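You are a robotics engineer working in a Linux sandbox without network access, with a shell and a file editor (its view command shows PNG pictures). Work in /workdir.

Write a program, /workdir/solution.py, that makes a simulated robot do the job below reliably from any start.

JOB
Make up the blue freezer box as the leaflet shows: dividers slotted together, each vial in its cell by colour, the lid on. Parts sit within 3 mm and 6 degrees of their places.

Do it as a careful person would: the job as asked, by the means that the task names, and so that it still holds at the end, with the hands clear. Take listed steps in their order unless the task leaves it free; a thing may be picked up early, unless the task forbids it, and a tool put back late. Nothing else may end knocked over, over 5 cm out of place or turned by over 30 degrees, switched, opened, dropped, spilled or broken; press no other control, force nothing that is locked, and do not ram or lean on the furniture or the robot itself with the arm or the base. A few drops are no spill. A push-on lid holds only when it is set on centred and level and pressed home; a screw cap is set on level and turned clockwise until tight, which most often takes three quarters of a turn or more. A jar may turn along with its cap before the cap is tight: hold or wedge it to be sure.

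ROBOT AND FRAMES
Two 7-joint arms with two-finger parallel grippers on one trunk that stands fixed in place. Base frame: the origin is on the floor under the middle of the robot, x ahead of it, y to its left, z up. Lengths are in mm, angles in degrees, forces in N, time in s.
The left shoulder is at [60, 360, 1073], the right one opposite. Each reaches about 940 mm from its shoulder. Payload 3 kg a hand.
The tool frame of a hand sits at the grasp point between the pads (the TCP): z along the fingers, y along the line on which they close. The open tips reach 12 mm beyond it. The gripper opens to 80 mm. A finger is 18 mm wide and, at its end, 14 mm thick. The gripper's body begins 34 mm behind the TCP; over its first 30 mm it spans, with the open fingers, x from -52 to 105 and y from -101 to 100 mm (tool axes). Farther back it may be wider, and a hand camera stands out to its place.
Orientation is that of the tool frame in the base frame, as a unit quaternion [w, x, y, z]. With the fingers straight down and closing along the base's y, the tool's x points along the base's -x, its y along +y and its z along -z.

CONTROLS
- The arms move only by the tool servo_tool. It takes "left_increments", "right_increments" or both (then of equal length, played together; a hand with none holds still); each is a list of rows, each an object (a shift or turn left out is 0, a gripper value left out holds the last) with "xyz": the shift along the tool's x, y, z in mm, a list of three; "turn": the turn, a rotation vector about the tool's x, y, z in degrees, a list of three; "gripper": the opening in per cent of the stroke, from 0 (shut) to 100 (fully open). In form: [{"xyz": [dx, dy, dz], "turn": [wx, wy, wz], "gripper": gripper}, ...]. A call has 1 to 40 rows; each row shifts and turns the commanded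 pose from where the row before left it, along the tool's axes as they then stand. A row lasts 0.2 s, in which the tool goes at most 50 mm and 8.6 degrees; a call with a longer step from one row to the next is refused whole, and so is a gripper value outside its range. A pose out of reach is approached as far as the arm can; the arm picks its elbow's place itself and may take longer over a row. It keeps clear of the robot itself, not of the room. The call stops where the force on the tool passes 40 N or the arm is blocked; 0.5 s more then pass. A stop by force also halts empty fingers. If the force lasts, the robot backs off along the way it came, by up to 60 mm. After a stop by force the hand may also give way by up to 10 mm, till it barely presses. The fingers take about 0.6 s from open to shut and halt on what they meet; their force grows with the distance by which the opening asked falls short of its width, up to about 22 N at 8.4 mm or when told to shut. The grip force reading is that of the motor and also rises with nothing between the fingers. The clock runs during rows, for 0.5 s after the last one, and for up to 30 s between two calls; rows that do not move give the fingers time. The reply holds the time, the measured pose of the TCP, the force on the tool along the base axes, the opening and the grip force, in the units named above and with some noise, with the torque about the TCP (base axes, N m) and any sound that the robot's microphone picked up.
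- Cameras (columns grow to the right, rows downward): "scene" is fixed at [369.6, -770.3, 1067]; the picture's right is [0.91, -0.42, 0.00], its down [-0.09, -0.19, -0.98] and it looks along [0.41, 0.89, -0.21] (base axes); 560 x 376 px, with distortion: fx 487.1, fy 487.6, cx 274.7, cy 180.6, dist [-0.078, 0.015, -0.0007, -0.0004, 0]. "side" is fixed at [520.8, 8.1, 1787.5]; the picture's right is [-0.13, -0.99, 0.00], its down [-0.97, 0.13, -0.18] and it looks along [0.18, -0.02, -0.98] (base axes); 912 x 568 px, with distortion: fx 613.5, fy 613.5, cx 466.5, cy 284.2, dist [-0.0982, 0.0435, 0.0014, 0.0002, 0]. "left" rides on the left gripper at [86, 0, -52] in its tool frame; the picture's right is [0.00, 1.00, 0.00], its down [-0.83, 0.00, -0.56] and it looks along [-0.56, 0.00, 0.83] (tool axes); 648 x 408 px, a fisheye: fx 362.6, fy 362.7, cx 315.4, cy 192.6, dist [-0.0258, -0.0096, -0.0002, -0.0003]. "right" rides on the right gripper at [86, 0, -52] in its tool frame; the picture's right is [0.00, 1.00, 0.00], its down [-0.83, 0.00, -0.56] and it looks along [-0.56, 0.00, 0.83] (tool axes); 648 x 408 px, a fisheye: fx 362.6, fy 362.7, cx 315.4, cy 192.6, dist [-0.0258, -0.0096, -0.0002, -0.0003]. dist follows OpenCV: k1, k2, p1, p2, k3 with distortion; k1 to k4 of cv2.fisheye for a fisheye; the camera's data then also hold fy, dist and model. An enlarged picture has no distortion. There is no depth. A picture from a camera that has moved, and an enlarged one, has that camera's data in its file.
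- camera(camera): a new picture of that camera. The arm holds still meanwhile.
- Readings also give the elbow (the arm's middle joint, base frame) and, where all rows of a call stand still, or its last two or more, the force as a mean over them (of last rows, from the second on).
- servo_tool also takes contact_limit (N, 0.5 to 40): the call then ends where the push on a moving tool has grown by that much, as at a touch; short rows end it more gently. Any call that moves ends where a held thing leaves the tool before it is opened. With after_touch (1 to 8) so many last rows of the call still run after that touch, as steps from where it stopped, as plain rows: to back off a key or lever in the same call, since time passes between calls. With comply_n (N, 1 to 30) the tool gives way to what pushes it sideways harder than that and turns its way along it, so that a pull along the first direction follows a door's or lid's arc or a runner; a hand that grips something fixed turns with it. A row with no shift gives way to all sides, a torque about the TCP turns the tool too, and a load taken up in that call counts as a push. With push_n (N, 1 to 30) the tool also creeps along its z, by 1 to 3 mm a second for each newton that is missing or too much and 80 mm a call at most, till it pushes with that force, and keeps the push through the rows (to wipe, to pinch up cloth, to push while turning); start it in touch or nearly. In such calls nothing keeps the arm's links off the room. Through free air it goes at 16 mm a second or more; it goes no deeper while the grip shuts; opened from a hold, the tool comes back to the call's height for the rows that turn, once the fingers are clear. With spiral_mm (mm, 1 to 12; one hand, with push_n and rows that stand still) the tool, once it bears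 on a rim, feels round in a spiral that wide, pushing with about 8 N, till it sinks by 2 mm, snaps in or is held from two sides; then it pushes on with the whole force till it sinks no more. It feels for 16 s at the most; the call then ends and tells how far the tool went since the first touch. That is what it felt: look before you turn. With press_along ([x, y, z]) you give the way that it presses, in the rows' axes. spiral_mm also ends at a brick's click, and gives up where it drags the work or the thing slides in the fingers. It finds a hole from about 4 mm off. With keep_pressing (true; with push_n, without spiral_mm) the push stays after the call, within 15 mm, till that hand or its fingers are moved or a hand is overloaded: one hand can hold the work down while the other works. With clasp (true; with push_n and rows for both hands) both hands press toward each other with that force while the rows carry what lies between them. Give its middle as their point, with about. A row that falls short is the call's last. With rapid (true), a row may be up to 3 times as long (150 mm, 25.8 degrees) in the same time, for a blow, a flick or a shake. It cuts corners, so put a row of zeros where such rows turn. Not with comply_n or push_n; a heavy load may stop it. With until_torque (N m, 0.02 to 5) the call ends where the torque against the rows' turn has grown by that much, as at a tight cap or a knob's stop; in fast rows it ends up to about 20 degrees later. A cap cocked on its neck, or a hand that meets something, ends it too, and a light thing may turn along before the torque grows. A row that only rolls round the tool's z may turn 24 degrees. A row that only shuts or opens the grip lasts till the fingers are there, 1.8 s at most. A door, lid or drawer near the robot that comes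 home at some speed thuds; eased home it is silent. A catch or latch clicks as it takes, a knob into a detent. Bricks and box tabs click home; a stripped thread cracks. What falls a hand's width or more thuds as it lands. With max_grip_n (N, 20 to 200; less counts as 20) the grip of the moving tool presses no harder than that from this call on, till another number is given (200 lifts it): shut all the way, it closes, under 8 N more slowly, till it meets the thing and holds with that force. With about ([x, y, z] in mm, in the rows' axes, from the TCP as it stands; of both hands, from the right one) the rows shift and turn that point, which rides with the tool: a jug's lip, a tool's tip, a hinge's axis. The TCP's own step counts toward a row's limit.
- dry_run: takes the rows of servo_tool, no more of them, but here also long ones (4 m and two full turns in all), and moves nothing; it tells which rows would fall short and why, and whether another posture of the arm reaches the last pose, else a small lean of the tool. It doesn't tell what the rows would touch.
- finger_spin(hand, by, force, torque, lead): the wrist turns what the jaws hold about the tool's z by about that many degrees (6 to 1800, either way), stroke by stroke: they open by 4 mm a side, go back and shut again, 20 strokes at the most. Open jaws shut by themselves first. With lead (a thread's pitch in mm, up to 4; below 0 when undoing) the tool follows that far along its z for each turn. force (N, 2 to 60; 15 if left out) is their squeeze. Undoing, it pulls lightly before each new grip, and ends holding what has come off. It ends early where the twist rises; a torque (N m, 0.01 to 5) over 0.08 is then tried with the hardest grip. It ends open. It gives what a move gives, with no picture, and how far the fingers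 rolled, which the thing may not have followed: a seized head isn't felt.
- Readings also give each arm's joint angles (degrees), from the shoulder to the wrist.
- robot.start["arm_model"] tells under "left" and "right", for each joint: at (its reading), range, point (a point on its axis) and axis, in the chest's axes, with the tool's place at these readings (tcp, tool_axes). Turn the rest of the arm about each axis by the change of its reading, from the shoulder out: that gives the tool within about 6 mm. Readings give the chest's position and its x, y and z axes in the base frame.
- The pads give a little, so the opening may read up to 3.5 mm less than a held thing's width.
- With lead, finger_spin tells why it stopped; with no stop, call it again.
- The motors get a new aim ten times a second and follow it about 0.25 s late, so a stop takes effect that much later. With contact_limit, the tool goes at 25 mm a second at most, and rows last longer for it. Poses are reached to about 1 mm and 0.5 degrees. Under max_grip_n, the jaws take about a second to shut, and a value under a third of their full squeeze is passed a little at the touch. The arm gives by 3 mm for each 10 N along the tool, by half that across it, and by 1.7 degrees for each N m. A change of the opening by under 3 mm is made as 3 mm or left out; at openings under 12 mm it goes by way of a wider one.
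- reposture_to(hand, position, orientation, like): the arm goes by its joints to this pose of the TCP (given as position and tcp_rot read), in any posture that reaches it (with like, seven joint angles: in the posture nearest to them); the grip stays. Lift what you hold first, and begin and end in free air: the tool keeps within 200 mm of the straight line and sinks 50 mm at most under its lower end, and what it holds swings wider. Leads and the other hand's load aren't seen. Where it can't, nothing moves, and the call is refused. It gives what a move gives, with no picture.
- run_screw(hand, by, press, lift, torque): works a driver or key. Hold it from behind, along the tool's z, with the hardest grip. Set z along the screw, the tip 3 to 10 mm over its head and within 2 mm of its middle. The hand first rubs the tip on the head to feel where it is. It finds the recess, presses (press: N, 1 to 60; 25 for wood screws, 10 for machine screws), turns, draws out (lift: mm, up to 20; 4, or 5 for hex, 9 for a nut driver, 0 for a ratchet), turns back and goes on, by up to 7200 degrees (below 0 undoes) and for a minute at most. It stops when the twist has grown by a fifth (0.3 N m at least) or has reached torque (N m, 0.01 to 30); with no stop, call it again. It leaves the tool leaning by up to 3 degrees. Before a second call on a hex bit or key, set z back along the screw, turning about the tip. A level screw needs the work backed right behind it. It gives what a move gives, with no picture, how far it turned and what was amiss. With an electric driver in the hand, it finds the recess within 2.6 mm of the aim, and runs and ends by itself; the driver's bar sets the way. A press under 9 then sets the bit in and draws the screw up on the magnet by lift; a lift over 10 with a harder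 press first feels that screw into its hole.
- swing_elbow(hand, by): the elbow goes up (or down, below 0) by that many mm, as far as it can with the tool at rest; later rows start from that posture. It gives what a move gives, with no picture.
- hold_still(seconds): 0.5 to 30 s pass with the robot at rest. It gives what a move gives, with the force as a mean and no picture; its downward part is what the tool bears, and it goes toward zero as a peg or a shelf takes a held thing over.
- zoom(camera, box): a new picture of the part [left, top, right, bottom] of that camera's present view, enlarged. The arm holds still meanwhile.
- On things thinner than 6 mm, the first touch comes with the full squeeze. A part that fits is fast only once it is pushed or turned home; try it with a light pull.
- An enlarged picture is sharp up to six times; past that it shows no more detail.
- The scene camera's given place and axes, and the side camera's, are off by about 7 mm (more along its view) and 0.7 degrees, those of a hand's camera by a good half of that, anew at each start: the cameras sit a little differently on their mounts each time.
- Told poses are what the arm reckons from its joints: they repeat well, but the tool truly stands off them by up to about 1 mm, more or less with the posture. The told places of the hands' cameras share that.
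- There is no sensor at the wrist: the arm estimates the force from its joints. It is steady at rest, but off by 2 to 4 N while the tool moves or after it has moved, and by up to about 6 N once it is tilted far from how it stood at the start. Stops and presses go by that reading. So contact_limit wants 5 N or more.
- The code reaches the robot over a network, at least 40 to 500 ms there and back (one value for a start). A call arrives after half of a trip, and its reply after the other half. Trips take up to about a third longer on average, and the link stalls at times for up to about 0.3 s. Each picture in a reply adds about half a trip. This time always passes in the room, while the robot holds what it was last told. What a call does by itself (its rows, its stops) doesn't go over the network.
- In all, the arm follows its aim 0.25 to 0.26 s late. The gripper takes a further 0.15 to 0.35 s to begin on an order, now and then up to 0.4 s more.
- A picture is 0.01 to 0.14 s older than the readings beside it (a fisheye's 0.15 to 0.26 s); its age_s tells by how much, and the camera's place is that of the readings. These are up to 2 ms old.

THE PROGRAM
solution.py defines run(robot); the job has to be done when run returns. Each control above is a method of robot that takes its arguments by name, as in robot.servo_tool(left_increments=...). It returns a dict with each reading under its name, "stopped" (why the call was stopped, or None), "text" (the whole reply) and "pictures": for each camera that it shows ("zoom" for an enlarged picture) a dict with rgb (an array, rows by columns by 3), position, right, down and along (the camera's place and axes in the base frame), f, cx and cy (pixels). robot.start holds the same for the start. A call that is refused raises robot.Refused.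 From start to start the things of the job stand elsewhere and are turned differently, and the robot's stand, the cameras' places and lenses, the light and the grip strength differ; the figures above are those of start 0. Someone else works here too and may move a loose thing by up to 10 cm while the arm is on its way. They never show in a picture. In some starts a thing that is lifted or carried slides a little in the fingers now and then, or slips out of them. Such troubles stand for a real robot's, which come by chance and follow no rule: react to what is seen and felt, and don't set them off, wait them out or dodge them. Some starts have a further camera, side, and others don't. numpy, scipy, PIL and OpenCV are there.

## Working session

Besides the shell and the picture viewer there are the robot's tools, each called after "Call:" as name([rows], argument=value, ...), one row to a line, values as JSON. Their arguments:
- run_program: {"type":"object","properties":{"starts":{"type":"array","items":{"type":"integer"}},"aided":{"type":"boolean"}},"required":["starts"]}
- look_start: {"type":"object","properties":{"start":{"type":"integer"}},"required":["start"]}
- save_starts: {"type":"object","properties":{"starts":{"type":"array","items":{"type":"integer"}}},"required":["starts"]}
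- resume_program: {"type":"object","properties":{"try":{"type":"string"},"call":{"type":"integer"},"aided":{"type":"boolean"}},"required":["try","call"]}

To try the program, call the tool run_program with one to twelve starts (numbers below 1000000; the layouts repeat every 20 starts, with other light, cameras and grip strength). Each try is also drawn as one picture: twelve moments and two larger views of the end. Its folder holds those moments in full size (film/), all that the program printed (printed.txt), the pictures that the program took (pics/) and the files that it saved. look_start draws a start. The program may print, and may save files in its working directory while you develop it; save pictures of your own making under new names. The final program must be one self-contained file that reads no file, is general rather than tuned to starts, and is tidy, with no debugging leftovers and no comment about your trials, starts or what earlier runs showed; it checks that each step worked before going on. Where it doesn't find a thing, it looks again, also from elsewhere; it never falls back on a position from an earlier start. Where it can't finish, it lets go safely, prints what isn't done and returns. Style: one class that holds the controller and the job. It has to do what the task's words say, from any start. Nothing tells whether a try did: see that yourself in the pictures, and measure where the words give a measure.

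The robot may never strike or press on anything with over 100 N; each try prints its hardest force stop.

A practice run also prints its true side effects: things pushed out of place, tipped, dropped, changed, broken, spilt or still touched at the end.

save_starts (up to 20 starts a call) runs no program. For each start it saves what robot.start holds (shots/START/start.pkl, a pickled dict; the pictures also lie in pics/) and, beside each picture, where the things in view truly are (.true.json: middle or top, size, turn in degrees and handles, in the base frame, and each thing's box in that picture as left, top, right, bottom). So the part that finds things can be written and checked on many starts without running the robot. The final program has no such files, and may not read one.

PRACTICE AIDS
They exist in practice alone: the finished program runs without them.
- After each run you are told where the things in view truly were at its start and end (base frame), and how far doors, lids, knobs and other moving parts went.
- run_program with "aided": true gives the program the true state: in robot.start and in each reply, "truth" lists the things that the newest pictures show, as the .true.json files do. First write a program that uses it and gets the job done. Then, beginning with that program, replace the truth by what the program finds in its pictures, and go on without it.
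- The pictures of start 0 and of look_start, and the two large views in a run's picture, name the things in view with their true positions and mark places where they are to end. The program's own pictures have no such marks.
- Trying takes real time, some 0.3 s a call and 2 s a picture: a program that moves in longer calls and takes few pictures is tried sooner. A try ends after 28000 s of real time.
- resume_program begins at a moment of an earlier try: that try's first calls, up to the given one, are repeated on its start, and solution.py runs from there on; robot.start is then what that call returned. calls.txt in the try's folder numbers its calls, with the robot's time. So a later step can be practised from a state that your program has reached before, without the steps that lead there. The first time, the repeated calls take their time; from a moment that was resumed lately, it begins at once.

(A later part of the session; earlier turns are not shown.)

```bash
cd /workdir && sed -n 800,1140p src/b_job.py; cat src/z_dev.py dev/inject.py
```

```text
        body = moved(raised(part.pose, 3), surface_points(part.shape.solids * (1, 0, 1), 5))
        others, ranked = self.obstacles(part), []
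        for turn in (-15, 0, 15, 165, 180, 195) if part.kind == "vial" else range(0, 360, 15):
            way = moved(spin(turn), (*axis[:2], 0)) / norm(axis[:2])
            for length in range(10, 190, 10):
                points = body + length * way
                room = clearance(points, others, -np.inf, enough=25)
                if room < -1.2 or points[:, 0].min() < self.box.pose[0, 3] - 180:
                    break
                if length % 30 == 0:
                    above = clearance(points[::20] + (0, 0, 50), others, -np.inf, enough=100)
                    ranked.append((room + 0.4 * above + 0.1 * length * (1 - way[0]), length * way))
        return [shift for _, shift in sorted(ranked, key=lambda pair: -pair[0])]

    def plan_drag(self, part):
        """How shut fingertips can bear on a part and drag it out to where it can be gripped."""
        lengthwise, radius = (2, CAP_RADIUS) if part.kind == "vial" else (0, DIVIDER_THICKNESS)
        axis, corners = part.pose[:3, lengthwise], moved(part.pose, part.shape.corners)
        points = corners.mean(0) + np.outer((-0.4, -0.2, 0, 0.2, 0.4), axis) * np.ptp(corners @ axis)
        tools = [frame(point, (0, 0, turn)) @ frame(turn=(0, tilt, 0)) @ FINGERS_DOWN
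                 @ frame((0, 0, -14 - radius)) for tilt in range(-45, 46, 15)
                 for point in points for turn in range(0, 360, 15)]

        def is_free(hand, tool):
            return self.strain(hand, tool) < np.inf and self.gap_over(part, tool, 0, 0)[1] > 1

        holds = [hold for hold in itertools.product(HANDS, tools) if is_free(*hold)]
        for shift in self.drag_shifts(part, axis):
            lead = corners.mean(0) + 20 * shift / norm(shift)
            for hand, tool in sorted(holds, key=lambda hold: norm(hold[1][:3, 3] - lead)
                                     + 20 * self.strain(*hold)):
                path = [frame(step) @ tool for step in np.linspace(shift, 0 * shift, 9)]
                if (all(is_free(hand, pose) for pose in path)
                        and all(self.can_work_at(hand, part, pose, 0) for pose in path[::8])):
                    return SimpleNamespace(part=part, hand=hand, tool=tool, shift=shift)
        return None

    # ------------------------------------------------------------ handling parts

    def grip(self, hand, part, pose, grasp, back):
        """Brings the open fingers round the part from that direction, and shuts them on it."""
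        tool = part.pose @ pose @ grasp.askew
        self.move(hand, frame(20 * back) @ tool)
        self.servo(hand, frame(-3 * grasp.pinch * back) @ tool, step=2.5,
                   contact_limit=6 if grasp.pinch else 10)
        if (self.tool(hand) - tool)[:3, 3] @ back < 3:
            asked, give = (grasp.width - 5, 2.5) if grasp.pinch else (0, 4.5)
            self.set_fingers(hand, asked)
            if max(1, grasp.width - give) < self.opening(hand) < grasp.width + 2.5:
                self.loads[hand] = SimpleNamespace(
                    part=part, grasp=inv(part.pose) @ self.tool(hand) if grasp.pinch else pose,
                    width=grasp.width, least=(asked + self.opening(hand)) / 2)
                return True
            self.set_fingers(hand, grasp.width + PLAY)
        self.move(hand, frame(50 * back) @ self.aims[hand], step=10)
        return False

    def pick(self, plan):
        """Looks at the part once more from just above it, grips it and lifts it."""
        hand, part, grasp = plan.hand, plan.part, plan.grasp
        part.pose = plan.start
        above = raised(plan.tool, max(45.0, self.bench + 120 - plan.tool[2, 3]))
        self.make_room(hand, [plan.tool, above])
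        self.rise(hand)
        self.set_fingers(hand, grasp.width + PLAY)
        self.travel(hand, above)
        up, closing = np.abs(part.pose[2, :3]), plan.tool[:3, 1]
        back = (0, 0, 1) - closing[2] * closing
        back /= norm(back)
        if not self.shows([self.look_at_part(hand, part)], part, np.r_[3 - 2.5 * up, 1 + 2 * up]):
            self.forget(part)
            raise RuntimeError(f"the {name_of(part)} is not where it was")
        if not self.grip(hand, part, grasp.pose, grasp, back):
            self.misses.append(plan.tool)
            self.forget(part)
            raise RuntimeError(f"the fingers did not get hold of the {name_of(part)}")
        self.move(hand, frame(30 * back) @ self.aims[hand], step=6)

    def drag(self, plan):
        """Drags the part under the shut fingertips. Where it ends has to be looked at."""
        hand, part, tool = plan.hand, plan.part, plan.tool
        self.make_room(hand, [tool, frame(plan.shift) @ tool])
        self.rise(hand)
        self.set_fingers(hand, 0)
        self.travel(hand, raised(tool, 20))
        self.servo(hand, raised(tool, -8), step=2.5, contact_limit=6)
        self.press(hand, 9, plan.shift)
        part.pose = frame(0.8 * plan.shift) @ part.pose
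        self.forget(part)
        self.lift(hand, tool[2, 3] + 30, step=8)

    def release(self, hand):
        self.set_fingers(hand, self.loads.pop(hand).width + PLAY + 0.5)

    def measure_load(self, hand, views, slack):
        """Finds how the part hangs in the fingers: the pads leave it free only in their plane."""
        load = self.loads[hand]
        across = np.abs(load.grasp[:3, 1])
        sway = 0.05 if load.width == DIVIDER_THICKNESS else 1.5
        for free in (slack, 25):
            load.part.pose = self.tool(hand) @ inv(load.grasp)
            spread = np.r_[free - (free - 2.5) * across, sway + free * across]
            if load.part.kind == "vial":
                spread[5] = 0.01
            if fit(views, load.part, self.things, spread) > HANDLING[load.part.kind].shows:
                load.grasp = inv(load.part.pose) @ self.tool(hand)
                return
        raise RuntimeError(f"the {name_of(load.part)} does not show in the fingers")

    def hand_over(self, giver, meeting):
        """Passes the divider to the other hand, which takes it by another edge."""
        taker, load = OTHER[giver], self.loads[giver]
        self.park(taker)
        self.set_fingers(taker, meeting.grasp.width + PLAY)
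        self.travel(giver, meeting.tools[giver])
        self.swing(taker, meeting.tools[taker] @ frame((0, 0, -150)), make_way=False)
        for away, slack in ((90, 8), (55, 4)):
            self.move(taker, load.part.pose @ meeting.pose @ frame((0, 0, -away)))
            self.measure_load(giver, [self.look_at_part(hand, load.part) for hand in HANDS], slack)
        taken = self.grip(taker, load.part, meeting.pose, meeting.grasp, -self.aims[taker][:3, 2])
        if taken and giver in self.loads:
            self.release(giver)
        free = giver if taken else taker
        self.move(free, self.aims[free] @ frame((0, 0, -30)), step=8)
        self.move(free, self.aims[free] @ frame((0, 0, -70)))
        self.park(free, make_way=False)

    def set_down(self, hand, places=()):
        """Puts the held part down at one of these places, else on the bench as it hangs."""
        load = self.loads[hand]
        anywhere = [place for turn in (0, 45, 90, -45)
                    for place in self.free_places(load.part, spin(turn) @ load.part.pose)]
        put = (self.best_pose(hand, load.part, places, load.grasp, load.width, 4.5)
               or self.best_pose(hand, load.part, anywhere, load.grasp, load.width, 30))
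        if put is None:
            raise RuntimeError(f"there is no place to put the {name_of(load.part)} down")
        self.make_room(hand, [put.tool])
        self.travel(hand, raised(put.tool, 45))
        self.servo(hand, raised(put.tool, put.gap - 1), step=3, contact_limit=7)
        self.release(hand)
        load.part.pose = put.tool @ inv(load.grasp)
        self.move(hand, raised(self.aims[hand], 40), step=8)

    def watch_from(self, hand, tools):
        """Brings the free hand to where it sees the box, clear of the other one at these poses.

        It looks across the fingers of the first of them, and stays where it is if that will do.
        """
        side, worker = 1 if hand == "right" else -1, OTHER[hand]
        target, closing = moved(self.box.pose, (0, 0, 50)), tools[0][:3, 1]
        postures = [inverse(self.arms[worker], pose)
                    for tool in tools for pose in (tool, self.lifted(tool))]
        busy = [self.balls(worker, joints) for joints in postures if joints is not None]
        options = [aiming(target, distance, side * heading, slant) for distance in (330, 390, 460)
                   for slant in (63, 52) for heading in (50, 35, 65, 20, 80, 5, -10, 95)]
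        for tool in sorted(options, key=lambda tool: (norm(np.cross(tool[:3, 1], closing)) < 0.5,
                                                      self.miss(hand, tool) > 12)):
            joints = self.free_posture(hand, tool)
            if joints is not None and all(gap_between(self.balls(hand, joints), other) > self.berth
                                          for other in busy):
                if self.miss(hand, tool) > 12:
                    self.clear_fingers(hand)
                    self.travel(hand, tool)
                return True
        return False

    def jiggle(self, hand):
        """Bears lightly on a part that sticks, twists and shifts it, and tells whether it sinks."""
        start, centre = self.tool(hand), level(self.loads[hand].part.pose)
        for x, y, twist in JIGGLES:
            goal = centre @ frame((x, y, -2.5), (0, 0, twist)) @ inv(centre) @ start
            if self.follow(hand, [goal, goal]):
                break
            if (start - self.tool(hand))[2, 3] > 1.6:
                return True
        return False

    def lower(self, hand, tool, gap, limit):
        """Lowers the tool to its pose, taking out what the arm strays to the side at each entry.

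        It ends the gap above that pose, or at a touch, and tells whether the part is well in.
        """
        handling, bias = HANDLING[self.loads[hand].part.kind], np.zeros(3)
        heights = [entry + over for entry in handling.entries for over in (6, 3.5, 1)]

        def is_in():
            return (self.tool(hand) - tool)[2, 3] < max(gap + 2.5, handling.guided)

        for height in heights + [gap + 4, gap]:
            goal = frame(bias) @ raised(tool, height)
            if self.servo(hand, goal, step=2.5, contact_limit=limit):
                if (is_in() or not self.jiggle(hand)
                        or self.servo(hand, goal, step=2.5, contact_limit=limit)):
                    break
            bias[:2] += 0.6 * (tool - self.tool(hand))[:2, 3]
        return is_in()

    def line_up(self, hand, seat, height, slack):
        """Holds the part that high over its seat, as both cameras see it."""
        load = self.loads[hand]
        for _ in range(3):
            tool = raised(self.box.pose @ seat, height) @ load.grasp
            if self.miss(hand, tool) > 10:
                if self.servo(hand, tool, step=5, contact_limit=12):
                    self.rise(hand)
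                    self.doubt(middle_of(self.box))
                    raise RuntimeError(f"something is in the way of the {name_of(load.part)}")
            self.move(hand, tool)
            self.measure_load(hand, self.look_at_box(35 + height / 2), slack)
            off = inv(raised(self.box.pose @ seat, height)) @ load.part.pose
            if norm(off[:3, 3]) < 3 and norm(turn_of(off)) < 2.5:
                break

    def placing(self, hand, goal):
        load = self.loads[hand]
        return self.best_pose(hand, load.part, [goal], load.grasp, load.width,
                              HANDLING[load.part.kind].drop)

    def set_in(self, hand, put):
        """Lines the part up over its seat by sight, lowers it in, lets go and looks at it."""
        load = self.loads[hand]
        part, handling = load.part, HANDLING[load.part.kind]
        seat = inv(self.box.pose) @ put.tool @ inv(load.grasp)
        above = raised(put.tool, handling.hover)
        self.make_room(hand, [put.tool])
        self.travel(hand, above)
        if not self.watch_from(OTHER[hand], [put.tool]):
            raise RuntimeError(f"the {OTHER[hand]} hand finds no place to watch from")
        if self.miss(hand, above) > 10:
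            self.swing(hand, self.overhead(hand, above), make_way=False)
        self.line_up(hand, seat, handling.hover, 8)
        for limit, aside in ((10, 0), (13, 0.7), (13, -0.7), (16, 0)):
            self.line_up(hand, seat, handling.entries[0] + 9, 6)
            tool = self.box.pose @ seat @ frame((0, aside, 0)) @ load.grasp
            gap, room = self.gap_over(part, tool, load.width, handling.drop)
            if room < -1:
                raise RuntimeError(f"the {name_of(part)} has slid too far in the fingers")
            if self.lower(hand, tool, gap, limit):
                break
            self.lift(hand, tool[2, 3] + handling.entries[0] + 9, step=6)
        else:
            self.doubt(middle_of(self.box))
            raise RuntimeError(f"the {name_of(part)} sticks above its seat")
        if part.kind == "lid":
            self.press(hand, 25)
        self.release(hand)
        part.pose = self.box.pose @ seat
        self.lift(hand, tool[2, 3] + handling.hover, step=12)
        if not self.shows(self.look_at_box(45), part, (2, 2, 8, 3, 4, 2)):
            self.forget(part)

    # ------------------------------------------------------------ the whole job

    def fetch(self, parts, goal):
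        """Picks one of the parts, by preference one that has fallen on the box."""
        fallen = [part for part in parts if distances(middle_of(part)[None], self.box) < 35]
        for margin, choice in itertools.product((MARGIN, TIGHT_MARGIN), (fallen, parts)):
            self.margin = margin
            plan = self.plan_fetch(choice, goal)
            self.margin = MARGIN
            if plan:
                if plan.direct:
                    self.watch_from(OTHER[plan.hand], [plan.put.tool, plan.tool])
                return self.pick(plan)
        return self.uncover(parts[0])

    def uncover(self, part):
        """Makes way to a part that can't be gripped: takes the lid away, or drags the part out."""
        for lid in without(self.loose(SEATS[-1]), part):
            plan = self.plan_move(lid, lid.pose, self.places_aside(lid), 0)
            if plan and distances(middle_of(part)[None], lid) < 100:
                return self.pick(plan)
        plan = self.plan_drag(part)
        if plan:
            return self.drag(plan)
        self.forget(part)
        raise RuntimeError(f"there is no way to get at the {name_of(part)}")

    def advance(self, seat):
        """Takes the next step toward filling the seat."""
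        goal = self.box.pose @ seat.pose
        if self.doubts:
            return self.inspect(self.doubts.pop())
        for hand, load in self.loads.items():
            if name_of(load.part) != name_of(seat):
                return self.set_down(hand, self.places_aside(load.part))
            put = self.placing(hand, goal)
            if put:
                return self.set_in(hand, put)
            meeting = (load.part.kind in DIVIDERS
                       and self.plan_meeting(hand, load.part, load.grasp, load.width, goal))
            if meeting:
                return self.hand_over(hand, meeting)
            return self.set_down(hand, self.stopovers(load.part, goal))
        if not self.loose(seat):
            return self.search(seat)
        return self.fetch(self.loose(seat), goal)

    def attempt(self, step, *arguments):
        """Takes a step, and tells whether it went without trouble."""
        try:
            step(*arguments)
        except (RuntimeError, self.robot.Refused) as trouble:
            print(f"Trying again: {trouble}.")
            return False
        return True

    def assemble(self):
        if not any(self.attempt(self.survey) for _ in range(3)):
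            raise LookupError("the bench could not be surveyed")
        steps = collections.Counter()
        while seats := self.open_seats():
            steps[id(seats[0])] += 1
            if steps[id(seats[0])] > STEPS_PER_SEAT:
                raise LookupError(f"the {name_of(seats[0])} would not go in")
            self.attempt(self.advance, seats[0])

    def withdraw(self, hand):
        """Puts down what the hand still holds, and takes it clear of the work."""
        if hand in self.loads:
            self.set_down(hand)
        self.park(hand)

    def run(self):
        try:
            self.assemble()
        except LookupError as trouble:
            print(f"Giving up: {trouble}.")
        for hand in sorted(HANDS, key=lambda side: side not in self.loads):
            if not any(self.attempt(self.withdraw, hand) for _ in range(3)):
                print(f"The {hand} hand could not be taken clear.")
        left = [name_of(seat) for seat in self.open_seats()]
        print(f"Not in place: {', '.join(left)}." if left else "The freezer box is made up.")


def run(robot):
    FreezerBoxJob(robot).run()


# ================================================================ development harness
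import pickle as _pickle, time as _time, traceback as _tb, sys as _sys
np.set_printoptions(precision=2, suppress=True, linewidth=200)
_fit = fit
_LOG = SimpleNamespace(dump=None, truth=[], calls=0, hook=None, t0=_time.time())


def fit(views, item, things, spread):
    before = item.pose
    q = _fit(views, item, things, spread)
    d = inv(before) @ item.pose
    caller = _sys._getframe(1)
    while caller.f_code.co_name in ("shows", "best_fit", "<listcomp>", "<genexpr>"):
        caller = caller.f_back
    print(f"   [{_LOG.calls}] fit {caller.f_code.co_name} {item.colour or ''} {item.kind} n={len(views)} q={q:.2f}",
          "at", item.pose[:3, 3], f"yaw {yaw_of(item.pose):.1f} lean {lean_of(item.pose):.1f}",
          "d", moved(d, item.shape.middle) - item.shape.middle, turn_of(d))
    if _LOG.hook:
        _LOG.hook(views, item, things, q, caller.f_code.co_name)
    return q


class _Recorder:
    def __init__(self, robot):
        self._robot, self.start, self.Refused = robot, robot.start, robot.Refused
        self._file = None if type(robot).__name__ == "Replay" else open("record.pkl", "wb")
        self._save("start", {}, robot.start)

    def _save(self, name, arguments, reply):
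        if self._file:
            slim = dict(reply)
            slim["pictures"] = {k: {**p, "rgb": cv2.imencode(".png", p["rgb"], [16, 1])[1] if name == "start" else None}
                                for k, p in reply.get("pictures", {}).items()}
            _pickle.dump((name, arguments, slim), self._file)
            self._file.flush()

    def __getattr__(self, name):
        def call(**arguments):
            try:
                reply = getattr(self._robot, name)(**arguments)
            except self.Refused as error:
                print(f"   [{_LOG.calls}] REFUSED {name}: {error}")
                self._save("refused", arguments, {"text": str(error)})
                raise
            _LOG.calls += 1
            if name in ("camera", "zoom") and reply.get("truth"):
                _LOG.truth = (_LOG.truth + [reply["truth"]])[-4:]
            self._save(name, arguments, reply)
            if name not in ("camera", "zoom", "hold_still"):
                hand = arguments.get("hand") or ("left" if "left_increments" in arguments else "right")
                extra = {k: v for k, v in arguments.items() if k in ("contact_limit", "push_n", "max_grip_n")}
                sound = [reply["heard"]] if reply.get("heard") else []
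                print(f"   [{_LOG.calls}] t={reply.get('time')} {name[:5]} {hand}", reply[hand + "_position"], "w", reply[hand + "_grip_width"],
                      "F", reply[hand + "_wrist_force"], extra or "", reply["stopped"] or "", *sound)
            return reply
        return call


def run(robot):
    import contextlib
    job = FreezerBoxJob(_Recorder(robot))
    _LOG.job = job
    stock = job.take_stock

    def take_stock(views, place):
        if len(job.of_kind("lid", "vial")) and (_LOG.dump or type(robot).__name__ != "Replay"):
            slim = [SimpleNamespace(**{**vars(v), "tones": None, "rgb": cv2.imencode(".png", v.rgb)[1]}) for v in views]
            truth = list({(t["name"], tuple(t["centre"])): t for ts in _LOG.truth for t in ts}.values())
            _pickle.dump(dict(views=slim, truth=truth, bench=job.bench, where=place, things=[(t.kind, t.pose, t.colour) for t in job.things]),
                         open(f"{_LOG.dump or '.'}/stock{_LOG.calls}.pkl", "wb"))
        stock(views, place)
        seen = {(t["name"], tuple(t["centre"])): t for ts in _LOG.truth for t in ts}
        for (name, centre), t in seen.items():
            kind = next((k for k in PARTS if k in name and "board" not in name), None)
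            if kind:
                height = {"vial": 31, "lid": 33}.get(kind, 20)
                off = min([norm(moved(p.pose, (0, 0, height)) - centre) for p in job.of_kind(kind)] + [999])
                if off > 3.5 and norm(np.array(centre)[:2] - place[:2]) < 200:
                    print(f"   [{_LOG.calls}] UNKNOWN {name} at {centre} tilt {t.get('tilt')} off {off:.0f}")

    job.take_stock = take_stock
    live = type(robot).__name__ != "Replay"
    with (open("log.txt", "w", buffering=1) if live else contextlib.nullcontext(_sys.stdout)) as out:
        with contextlib.redirect_stdout(out):
            try:
                _main(job)
            except Exception:
                _tb.print_exc(file=_sys.stdout)
            if live:
                _pickle.dump(dict(things=[(t.kind, t.pose, t.colour) for t in job.things], bench=job.bench), open("end.pkl", "wb"))
            print("real", round(_time.time() - _LOG.t0), "cpu", round(_time.process_time()), "sim", job.readings.get("time"))
    if live:
        lines = [l.strip() for l in open("log.txt") if not l.startswith("   [") and not l.startswith(" ")]
        print("\n".join(lines)[-400:])


def _main(job):
    job.run()


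_INJECT = {"kinds": ("long divider", "short divider", "vial", "lid"), "chance": {"long divider": 0.5, "short divider": 0.5, "vial": 0.25, "lid": 0.7}}


def _main(job):
    inner = job.robot
    seed = int(job.robot.start["pictures"]["scene"]["rgb"].sum()) % 100000
    rng = np.random.default_rng(seed)
    state = SimpleNamespace(load=None, left=None, done=set())

    class Slipping:
        start, Refused = inner.start, inner.Refused

        def __getattr__(self, name):
            def call(**arguments):
                if name == "servo_tool" and len(job.loads) == 1 and "contact_limit" not in arguments and "push_n" not in arguments:
                    (hand, load), = job.loads.items()
                    rows = arguments.get(hand + "_increments")
                    if state.load is not load:
                        state.load, state.left = load, None
                        key = id(job.open_seats()[0])
                        if key not in state.done and rng.random() < _INJECT["chance"][load.part.kind]:
                            state.left = int(rng.integers(7, 22))
                        state.done.add(key)
                    if rows and "xyz" in rows[0] and state.left is not None:
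                        if state.left < len(rows):
                            k, state.left = state.left, None
                            rows = [dict(r) for r in rows[:k + 3]]
                            rows[k]["gripper"] = min(100, (load.width + 6) / 0.8)
                            inner.servo_tool(**{hand + "_increments": rows})
                            reply = dict(inner.servo_tool(**{hand + "_increments": [{"gripper": 0}, {}]}))
                            reply["stopped"] = "injected slip"
                            print("INJECT", load.part.kind)
                            return reply
                        state.left -= len(rows)
                return getattr(inner, name)(**arguments)
            return call

    job.robot = Slipping()
    job.run()
```

```bash
cd /workdir && grep -n -E "^(Trying|Giving|INJECT|Not in|The freezer|real)" runs/032_start301/log.txt | head -40; cat dev/ctx.sh; sed -n 1,60p dev/replay.py
```

```text
96:INJECT long divider
97:Trying again: the long divider slipped from the fingers.
157:INJECT long divider
158:Trying again: the long divider slipped from the fingers.
233:Trying again: the fingers did not get hold of the long divider.
286:Trying again: the long divider does not show in the fingers.
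294:Trying again: the long divider does not show in the fingers.
302:Trying again: the long divider does not show in the fingers.
310:Trying again: the long divider does not show in the fingers.
318:Trying again: the long divider does not show in the fingers.
326:Trying again: the long divider does not show in the fingers.
334:Trying again: the long divider does not show in the fingers.
342:Trying again: the long divider does not show in the fingers.
343:Giving up: the long divider would not go in.
352:Not in place: long divider, short divider, short divider, short divider, short divider, red vial, purple vial, green vial, yellow vial, yellow vial, purple vial, red vial, lid.
353:real 845 cpu 89 sim 516.8
#!/bin/bash
# ctx.sh RUN BEFORE [N] : lines before each trouble
grep -n -B$2 -E "^(Trying|Giving|Traceback)" runs/$1*/log.txt | cut -c1-190 | head -${3:-80}
"""python3 dev/replay.py RUN [first last [filter]] : replays a run's record through src/, drawing fits between those calls"""
import sys,pickle,glob,os,numpy as np,cv2
sys.path.insert(0,'/workdir/dev')
def load(run):
    out=[]
    with open(run+'/record.pkl','rb') as f:
        while True:
            try: out.append(pickle.load(f))
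            except Exception: break
    return out
class Done(BaseException): pass
class Replay:
    replay=True
    class Refused(Exception): pass
    def __init__(s,run,last=10**9):
        s.rec=load(run); s.start=s.rec[0][2]; s.i=0; s.last=last; s.n=0
        for p in s.start['pictures'].values(): p['rgb']=cv2.imdecode(p['rgb'],1)
        s.pics=[f for f in sorted(glob.glob(run+'/pics/*.png'),key=lambda f:int(os.path.basename(f).split('_')[0])) if not os.path.basename(f).startswith('000')]
    def __getattr__(s,name):
        def call(**a):
            s.i+=1
            if s.i>=len(s.rec) or s.n>=s.last: raise Done()
            n,b,r=s.rec[s.i]
            if n=='refused': raise s.Refused(r['text'])
            if n!=name: print('DIVERGED at',s.i,name,'recorded',n); raise Done()
            s.n+=1
            for p in r['pictures'].values(): p['rgb']=cv2.imread(s.pics.pop(0))[...,::-1].copy()
            return r
        return call
def module(src=None):
    G={'__name__':'sol'}
    text=open(src).read() if src else ''.join(open('/workdir/src/'+f).read() for f in ('a_core.py','b_job.py','z_dev.py'))
    exec(compile(text,'/workdir/solution.py','exec'),G); return G
def overlay(G,view,it,things,z=2,crop=True,text=''):
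    im=(255*(view.rgb/255.)**0.7).astype(np.uint8)[...,::-1].copy()
    m=G['match'](view,it,[o for o in things if o is not it],2)
    P=G['project'](view,G['moved'](it.pose,it.shape.corners))
    lo=np.maximum(P.min(0)-30,0).astype(int); hi=np.minimum(P.max(0)+30,view.size).astype(int)
    if not crop or (hi-lo).min()<20: lo=np.zeros(2,int); hi=view.size
    z=480/(hi-lo).max()
    im=cv2.resize(im[lo[1]:hi[1],lo[0]:hi[0]],None,fx=z,fy=z,interpolation=cv2.INTER_CUBIC)
    if m is not None:
        e=G['moved'](it.pose,m.edges); a=(G['project'](view,e[:,0]*.75+e[:,1]*.25)-lo+.5)*z-.5; b=(G['project'](view,e[:,0]*.25+e[:,1]*.75)-lo+.5)*z-.5
        for i in range(len(a)):
            ok=m.strength[i]>0.3 and abs(m.offset[i])<1
            cv2.line(im,tuple((a[i]*16).astype(int)),tuple((b[i]*16).astype(int)),(0,255,0) if ok else (255,0,255),1,cv2.LINE_AA,4)
    cv2.putText(im,text,(3,14),0,.45,(0,255,255),1,cv2.LINE_AA)
    return im
if __name__=='__main__':
    from mont import mont
    import re,io,contextlib
    run=glob.glob('/workdir/runs/'+sys.argv[1]+'*')[0]
    first,last=(int(sys.argv[2]),int(sys.argv[3])) if len(sys.argv)>3 else (0,10**9)
    pat=sys.argv[4] if len(sys.argv)>4 else '.'
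    G=module(run+'/solution.py' if os.environ.get('OLD') else None); ims=[]
    def hook(views,item,things,q,caller):
        n=G['_LOG'].calls
        if first<=n<=last and re.search(pat,caller+' '+item.kind) and len(ims)<36:
            for v in views: ims.append(overlay(G,v,item,things,crop=not os.environ.get('FULL'),text=f'{n} {caller} {item.kind} {q:.2f}'))
    G['_LOG'].hook=hook
```

```bash
cd /workdir && sed -n 200,300p runs/032_start301/log.txt | cut -c1-200
```

```text
   [157] fit find_stray_divider  long divider n=4 q=0.53 at [653.64 278.03 746.65] yaw -85.2 lean 2.7 d [ 3.01 -0.5  -6.03] [ 2.7   0.33 -0.05]
   [157] fit find_stray_divider  long divider n=4 q=0.42 at [615.44 276.97 768.34] yaw -85.3 lean 4.2 d [0.52 2.92 5.61] [-4.16 -0.23 -0.23]
   [157] fit find_stray_divider  long divider n=4 q=0.44 at [651.91 279.86 763.69] yaw -85.3 lean 1.5 d [ 0.28 -1.2   1.03] [ 1.02 -1.12 -0.13]
   [157] fit fit_lid blue lid n=4 q=0.72 at [ 656.62 -160.59  752.08] yaw -94.8 lean 0.4 d [-2.35 -1.02  0.9 ] [ 0.05 -0.37 -5.76]
   [158] t=256.8 servo left [583.2, 125.7, 970.8] w 0.0 F [-2.6, 0.2, 0.2]  
   [159] t=259.7 repos left [685.8, 300.5, 930.2] w 0.0 F [-1.1, -2.8, -0.2]  
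   [160] t=262.0 servo left [685.7, 300.7, 783.4] w 0.0 F [-1.8, -0.8, 1.1]  
   [161] t=265.0 servo left [686.2, 300.8, 763.2] w 0.0 F [-0.9, -1.9, 0.0] {'contact_limit': 6} stopped in row 12 (left hand): the force on the tool changed by as much as was asked; the commanded pos
   [162] t=273.1 servo left [762.0, 461.7, 754.7] w 0.0 F [-4.0, -4.5, 9.4] {'push_n': 9} 
   [163] t=274.8 servo left [761.3, 462.9, 789.9] w 0.0 F [-1.8, 0.1, -0.8]  
   [164] t=276.2 servo left [761.1, 462.8, 927.0] w 0.0 F [-0.2, -1.1, -0.7]  
   [165] t=277.9 servo left [761.2, 462.8, 927.4] w 80.1 F [-0.2, -1.2, -1.3]  
   [166] t=280.3 repos left [672.8, 505.7, 970.8] w 80.1 F [-1.7, -0.9, 0.0]  
   [169] t=283.5 repos left [749.6, 429.5, 1006.7] w 80.1 F [-1.9, -0.9, -0.3]  
   [172] t=287.3 repos left [683.4, 404.9, 995.9] w 80.1 F [-1.6, -1.5, 0.4]  
   [175] t=291.6 repos left [723.3, 286.5, 970.3] w 80.1 F [-1.8, -2.0, 0.2]  
   [177] fit take_stock  divider board n=4 q=0.76 at [581.12 284.02 740.61] yaw -85.4 lean 0.0 d [ 0.7  -0.84 -0.05] [-0.02 -0.02 -0.27]
   [177] fit take_stock  short divider n=4 q=0.77 at [533.82 234.86 752.36] yaw -85.3 lean 1.5 d [ 1.09 -1.26 -0.07] [-0.32  0.04 -0.11]
   [177] fit take_stock  short divider n=4 q=0.70 at [527.24 324.96 750.98] yaw -85.4 lean 0.3 d [ 0.97 -1.19 -0.87] [-0.4   0.04  0.19]
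   [177] fit take_stock  short divider n=4 q=0.71 at [574.35 238.15 752.03] yaw -85.1 lean 0.8 d [ 0.72 -0.98  0.1 ] [ 0.05 -0.11  0.03]
   [177] fit take_stock  short divider n=4 q=0.68 at [567.21 328.51 751.27] yaw -85.3 lean 0.3 d [ 0.3  -0.68 -0.7 ] [-0.05 -0.11  0.43]
   [177] fit find_held_dividers  long divider n=4 q=0.56 at [613.13 286.58 750.61] yaw -84.9 lean 0.3 d [ 0.02 -0.07  0.01] [ 0.35 -0.01  0.47]
   [177] fit find_held_dividers  long divider n=4 q=0.51 at [651.13 286.66 750.6 ] yaw -85.3 lean 1.7 d [3.   0.85 0.01] [-1.65  0.    0.08]
   [177] UNKNOWN long divider at (754.0, 413.0, 741.0) tilt 90 off 165
   [178] t=296.8 servo left [723.2, 286.4, 970.3] w 12.6 F [-0.6, -2.0, 0.2]  
   [179] t=301.6 repos left [652.2, 286.4, 930.3] w 12.6 F [-0.9, -1.2, -0.5]  
   [180] t=303.0 servo left [652.0, 286.5, 860.6] w 12.6 F [-2.3, -1.6, -1.2]  
   [182] fit pick  long divider n=1 q=0.84 at [652.48 287.25 750.55] yaw -85.2 lean 1.1 d [-0.48  1.08 -0.01] [ 0.62 -0.    0.13]
   [183] t=305.8 servo left [654.2, 287.3, 809.7] w 12.6 F [-1.2, -1.5, -1.2]  
   [184] t=308.1 servo left [653.5, 287.6, 790.0] w 12.6 F [-1.2, 0.0, 1.0] {'contact_limit': 10} 
   [185] t=309.6 servo left [653.4, 287.6, 790.0] w 0.0 F [-1.1, -0.1, 1.0]  
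   [186] t=310.8 servo left [653.4, 287.6, 790.0] w 12.1 F [-1.2, -0.1, 1.0]  
   [187] t=312.5 servo left [654.6, 287.4, 840.4] w 12.1 F [-1.6, -0.8, -0.9]  
Trying again: the fingers did not get hold of the long divider.
   [188] t=313.8 servo left [653.9, 287.9, 929.5] w 12.1 F [-0.6, -0.8, -0.1]  
   [189] t=315.5 servo left [654.5, 286.6, 930.0] w 79.7 F [0.3, -0.5, -0.1]  
   [190] t=317.1 repos left [587.6, 397.9, 971.0] w 79.7 F [-0.5, -1.0, -0.6]  
   [193] t=320.3 repos left [648.2, 307.4, 1006.2] w 79.7 F [-1.6, 0.1, -0.8]  
   [196] t=323.9 repos left [578.6, 296.5, 995.6] w 79.7 F [-0.2, -0.9, -1.2]  
   [199] t=328.4 repos left [594.6, 172.7, 970.5] w 79.7 F [-1.2, -1.2, 0.0]  
   [201] fit find_box  box n=4 q=0.40 at [407.06 118.01 834.94] yaw -91.3 lean 0.1 d [ 3.79  1.13 15.08] [ 0.02 -0.08  1.09]
   [201] fit find_box  box n=4 q=0.43 at [592.01 100.21 807.2 ] yaw -90.4 lean 0.1 d [ 6.85  1.89 -7.8 ] [ 0.03 -0.09  0.9 ]
   [201] fit follow_box  box n=4 q=0.71 at [617.2   48.04 763.45] yaw -90.5 lean 0.0 d [ 0.54 -0.07 -0.07] [-0.   -0.    0.02]
   [201] fit take_stock  divider board n=4 q=0.74 at [581.8  284.28 740.58] yaw -85.1 lean 0.0 d [-0.2   0.7  -0.03] [-0.01  0.01  0.27]
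   [201] fit take_stock  short divider n=4 q=0.71 at [535.3  235.23 752.89] yaw -84.7 lean 0.9 d [-0.3   1.22  0.57] [ 0.53 -0.09  0.63]
   [201] fit take_stock  short divider n=4 q=0.73 at [528.72 326.05 752.09] yaw -85.3 lean 1.0 d [-0.95  1.18  1.1 ] [0.72 0.03 0.09]
   [201] fit take_stock  short divider n=4 q=0.71 at [576.15 237.36 752.24] yaw -85.3 lean 0.7 d [0.72 1.15 0.23] [ 1.1  -0.41 -0.22]
   [201] fit take_stock  short divider n=4 q=0.71 at [568.52 328.44 751.78] yaw -85.3 lean 0.7 d [0.14 0.87 0.51] [ 0.82 -0.08 -0.04]
   [201] fit find_held_dividers  long divider n=4 q=0.46 at [610.72 287.02 750.45] yaw -85.2 lean 0.8 d [-0.26 -2.55 -0.12] [-0.77  0.01 -0.04]
   [201] fit find_held_dividers  long divider n=4 q=0.51 at [650.09 289.76 750.59] yaw -85.1 lean 0.6 d [ 0.34 -1.21  0.04] [-0.53 -0.02 -0.  ]
   [201] fit find_stray_divider  long divider n=4 q=0.77 at [734.31 411.91 743.32] yaw 94.3 lean 90.0 d [-2.13 -2.53 -1.1 ] [ 8.98 -1.72 -2.05]
   [201] fit find_stray_divider  long divider n=4 q=0.48 at [773.94 414.93 744.05] yaw 94.4 lean 90.7 d [-1.45 -1.    1.03] [8.32 1.64 1.87]
   [201] fit find_stray_divider  long divider n=4 q=0.75 at [733.92 412.28 743.92] yaw 93.5 lean 89.8 d [-1.35 -9.02  5.09] [ 2.49  6.09 11.1 ]
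   [201] fit find_stray_divider  long divider n=4 q=0.44 at [772.16 414.36 747.47] yaw 92.1 lean 90.1 d [-3.96  4.83 -3.68] [ 2.56 -4.75 -7.83]
   [201] fit find_stray_divider  long divider n=4 q=0.44 at [771.99 414.32 747.7 ] yaw -87.8 lean 89.9 d [ 3.59 -7.68 -4.73] [-2.22  5.44 -3.3 ]
   [201] fit find_stray_divider  long divider n=4 q=0.72 at [733.48 412.28 744.77] yaw -86.6 lean 89.4 d [ 1.14 11.05  5.92] [-1.54 -6.61  5.94]
   [201] fit find_stray_divider  long divider n=4 q=0.48 at [773.78 414.98 744.16] yaw -85.9 lean 90.3 d [ 7.37 -1.19 -0.08] [-4.94 -0.46 -0.26]
   [201] fit find_stray_divider  long divider n=4 q=0.77 at [734.27 411.95 743.41] yaw -85.8 lean 90.2 d [7.66 3.74 0.31] [-5.35  0.41  0.42]
   [201] fit find_stray_divider  long divider n=4 q=0.63 at [616.03 290.59 745.59] yaw -85.3 lean 12.1 d [ 6.58 -3.67 -7.65] [12.15 -0.07 -0.21]
   [201] fit find_stray_divider  long divider n=4 q=0.54 at [648.25 294.26 752.09] yaw -84.9 lean 2.5 d [ 5.6  -1.65 -0.48] [-2.46 -0.21  0.21]
   [201] fit find_stray_divider  long divider n=4 q=0.38 at [608.56 293.86 759.02] yaw -84.7 lean 4.8 d [ 2.64 -2.03 -3.65] [-4.77 -0.14  0.42]
   [201] fit find_stray_divider  long divider n=4 q=0.49 at [650.73 303.82 756.33] yaw -85.0 lean 4.4 d [-1.72 -0.96 -6.29] [2.48 3.6  0.07]
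   [201] fit find_stray_divider  long divider n=4 q=0.64 at [617.22 287.87 745.71] yaw -85.1 lean 13.4 d [-0.34 -3.39 -7.68] [13.48  0.43 -0.04]
   [201] fit find_stray_divider  long divider n=4 q=0.51 at [649.3  286.86 752.28] yaw -85.2 lean 1.9 d [ 3.03 -1.57 -0.28] [-1.83 -0.29 -0.06]
   [201] fit find_stray_divider  long divider n=4 q=0.39 at [609.94 283.84 759.28] yaw -84.7 lean 4.5 d [ 2.32 -1.74 -3.37] [-4.34 -0.96  0.41]
   [201] fit find_stray_divider  long divider n=4 q=0.44 at [653.89 286.46 759.65] yaw -85.3 lean 5.3 d [ 3.73 -0.78 -3.02] [ 5.33 -0.44 -0.17]
   [201] fit find_stray_divider  long divider n=4 q=0.58 at [618.22 277.43 746.08] yaw -85.4 lean 13.8 d [-0.32 -3.48 -7.35] [13.86 -0.43 -0.27]
   [201] fit find_stray_divider  long divider n=4 q=0.48 at [651.17 277.89 752.16] yaw -85.2 lean 0.6 d [ 1.98 -1.34 -0.38] [-0.17 -0.57 -0.14]
   [201] fit find_stray_divider  long divider n=4 q=0.50 at [609.83 275.67 754.63] yaw -85.7 lean 1.3 d [ 0.3  -4.86 -7.95] [ 0.1  -1.26 -0.56]
   [201] fit find_stray_divider  long divider n=4 q=0.44 at [654.45 279.51 759.7 ] yaw -85.4 lean 5.4 d [ 0.88 -0.86 -2.97] [ 5.4  -0.09 -0.28]
   [202] t=346.0 servo left [594.6, 172.8, 970.6] w 49.6 F [-1.4, -1.1, 0.0]  
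   [203] t=347.7 repos left [750.8, 458.2, 929.8] w 49.6 F [-0.8, -2.3, -0.9]  
   [204] t=349.4 servo left [751.0, 457.9, 860.7] w 49.6 F [-0.7, -1.5, 0.5]  
   [206] fit pick  long divider n=1 q=0.83 at [734.63 409.84 743.26] yaw -86.0 lean 90.0 d [2.23 0.03 0.16] [ 0.01  0.28 -0.35]
   [207] t=352.6 servo left [752.1, 455.8, 773.7] w 49.6 F [-0.4, -0.5, 0.2]  
   [208] t=355.3 servo left [751.4, 455.8, 752.5] w 50.0 F [-3.2, -0.8, 6.2] {'contact_limit': 6} 
   [209] t=356.5 servo left [751.5, 455.8, 752.6] w 39.1 F [-1.5, -1.4, 1.5]  stopped in row 1 (left hand): the force on the tool passed its limit at 40 N (the readings are from after the stop); the c
   [210] t=358.3 servo left [751.5, 456.0, 782.1] w 41.8 F [-1.6, -1.7, -1.7]  
   [211] t=364.3 repos right [429.4, -415.1, 1071.8] w 80.1 F [-0.6, 0.0, -2.0]  
   [212] t=366.0 servo right [430.0, -414.1, 1071.5] w 12.9 F [-0.7, -0.4, -2.0]  
   [213] t=367.7 servo left [751.2, 455.5, 881.9] w 41.8 F [-1.0, -1.3, 0.1]  
   [214] t=375.4 servo left [560.7, 11.6, 924.8] w 41.8 F [-1.6, -0.2, -1.0]  
   [215] t=377.6 repos right [540.2, -138.7, 1028.6] w 12.9 F [1.3, -0.6, -0.9]  
   [216] t=378.9 servo right [536.3, -93.3, 992.5] w 12.9 F [1.3, 0.8, -0.9]  
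   [219] fit measure_load  long divider n=2 q=0.33 at [512.52  -5.4  903.71] yaw -154.3 lean 46.0 d [6.36 1.68 1.63] [ 0.32 -0.19 -0.8 ]
   [219] fit measure_load  long divider n=2 q=0.33 at [512.28  -5.17 904.08] yaw -154.6 lean 46.6 d [6.3  1.52 1.66] [-0.31 -0.51 -1.55]
Trying again: the long divider does not show in the fingers.
   [220] t=387.1 repos right [429.9, -413.8, 1071.2] w 12.9 F [-0.3, 1.4, -2.0]  
   [221] t=388.2 servo right [430.0, -413.9, 1071.1] w 12.9 F [-0.4, 1.2, -2.0]  
   [222] t=392.1 servo left [561.2, 11.7, 924.3] w 41.8 F [-1.9, -0.5, -0.9]  
   [223] t=394.4 repos right [540.4, -138.9, 1029.1] w 12.9 F [1.0, 0.2, 1.4]  
   [224] t=395.6 servo right [536.7, -94.5, 992.5] w 12.9 F [2.3, -0.9, 0.1]  
   [227] fit measure_load  long divider n=2 q=0.31 at [512.68  -4.86 902.74] yaw -154.6 lean 46.0 d [6.28 2.04 0.29] [ 0.58  0.23 -0.53]
   [227] fit measure_load  long divider n=2 q=0.33 at [527.28   3.12 901.86] yaw -154.4 lean 46.0 d [-10.39   2.17  -0.96] [ 0.62  0.13 -0.35]
Trying again: the long divider does not show in the fingers.
   [228] t=404.0 repos right [429.8, -414.3, 1071.5] w 12.9 F [-0.1, 0.2, -0.4]  
   [229] t=405.1 servo right [430.1, -414.1, 1071.3] w 12.9 F [0.0, 0.3, -0.6]  
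   [230] t=408.8 servo left [561.2, 11.6, 925.3] w 41.8 F [-2.3, -0.6, -0.7]  
   [231] t=411.1 repos right [540.3, -138.6, 1028.5] w 12.9 F [-0.3, 0.3, -0.3]  
   [232] t=412.3 servo right [536.1, -94.3, 992.9] w 12.9 F [1.1, 0.2, 0.9]  
   [235] fit measure_load  long divider n=2 q=0.33 at [512.96  -5.55 903.55] yaw -154.4 lean 45.9 d [6.37 2.02 1.56] [ 0.7  -0.04 -0.4 ]
```

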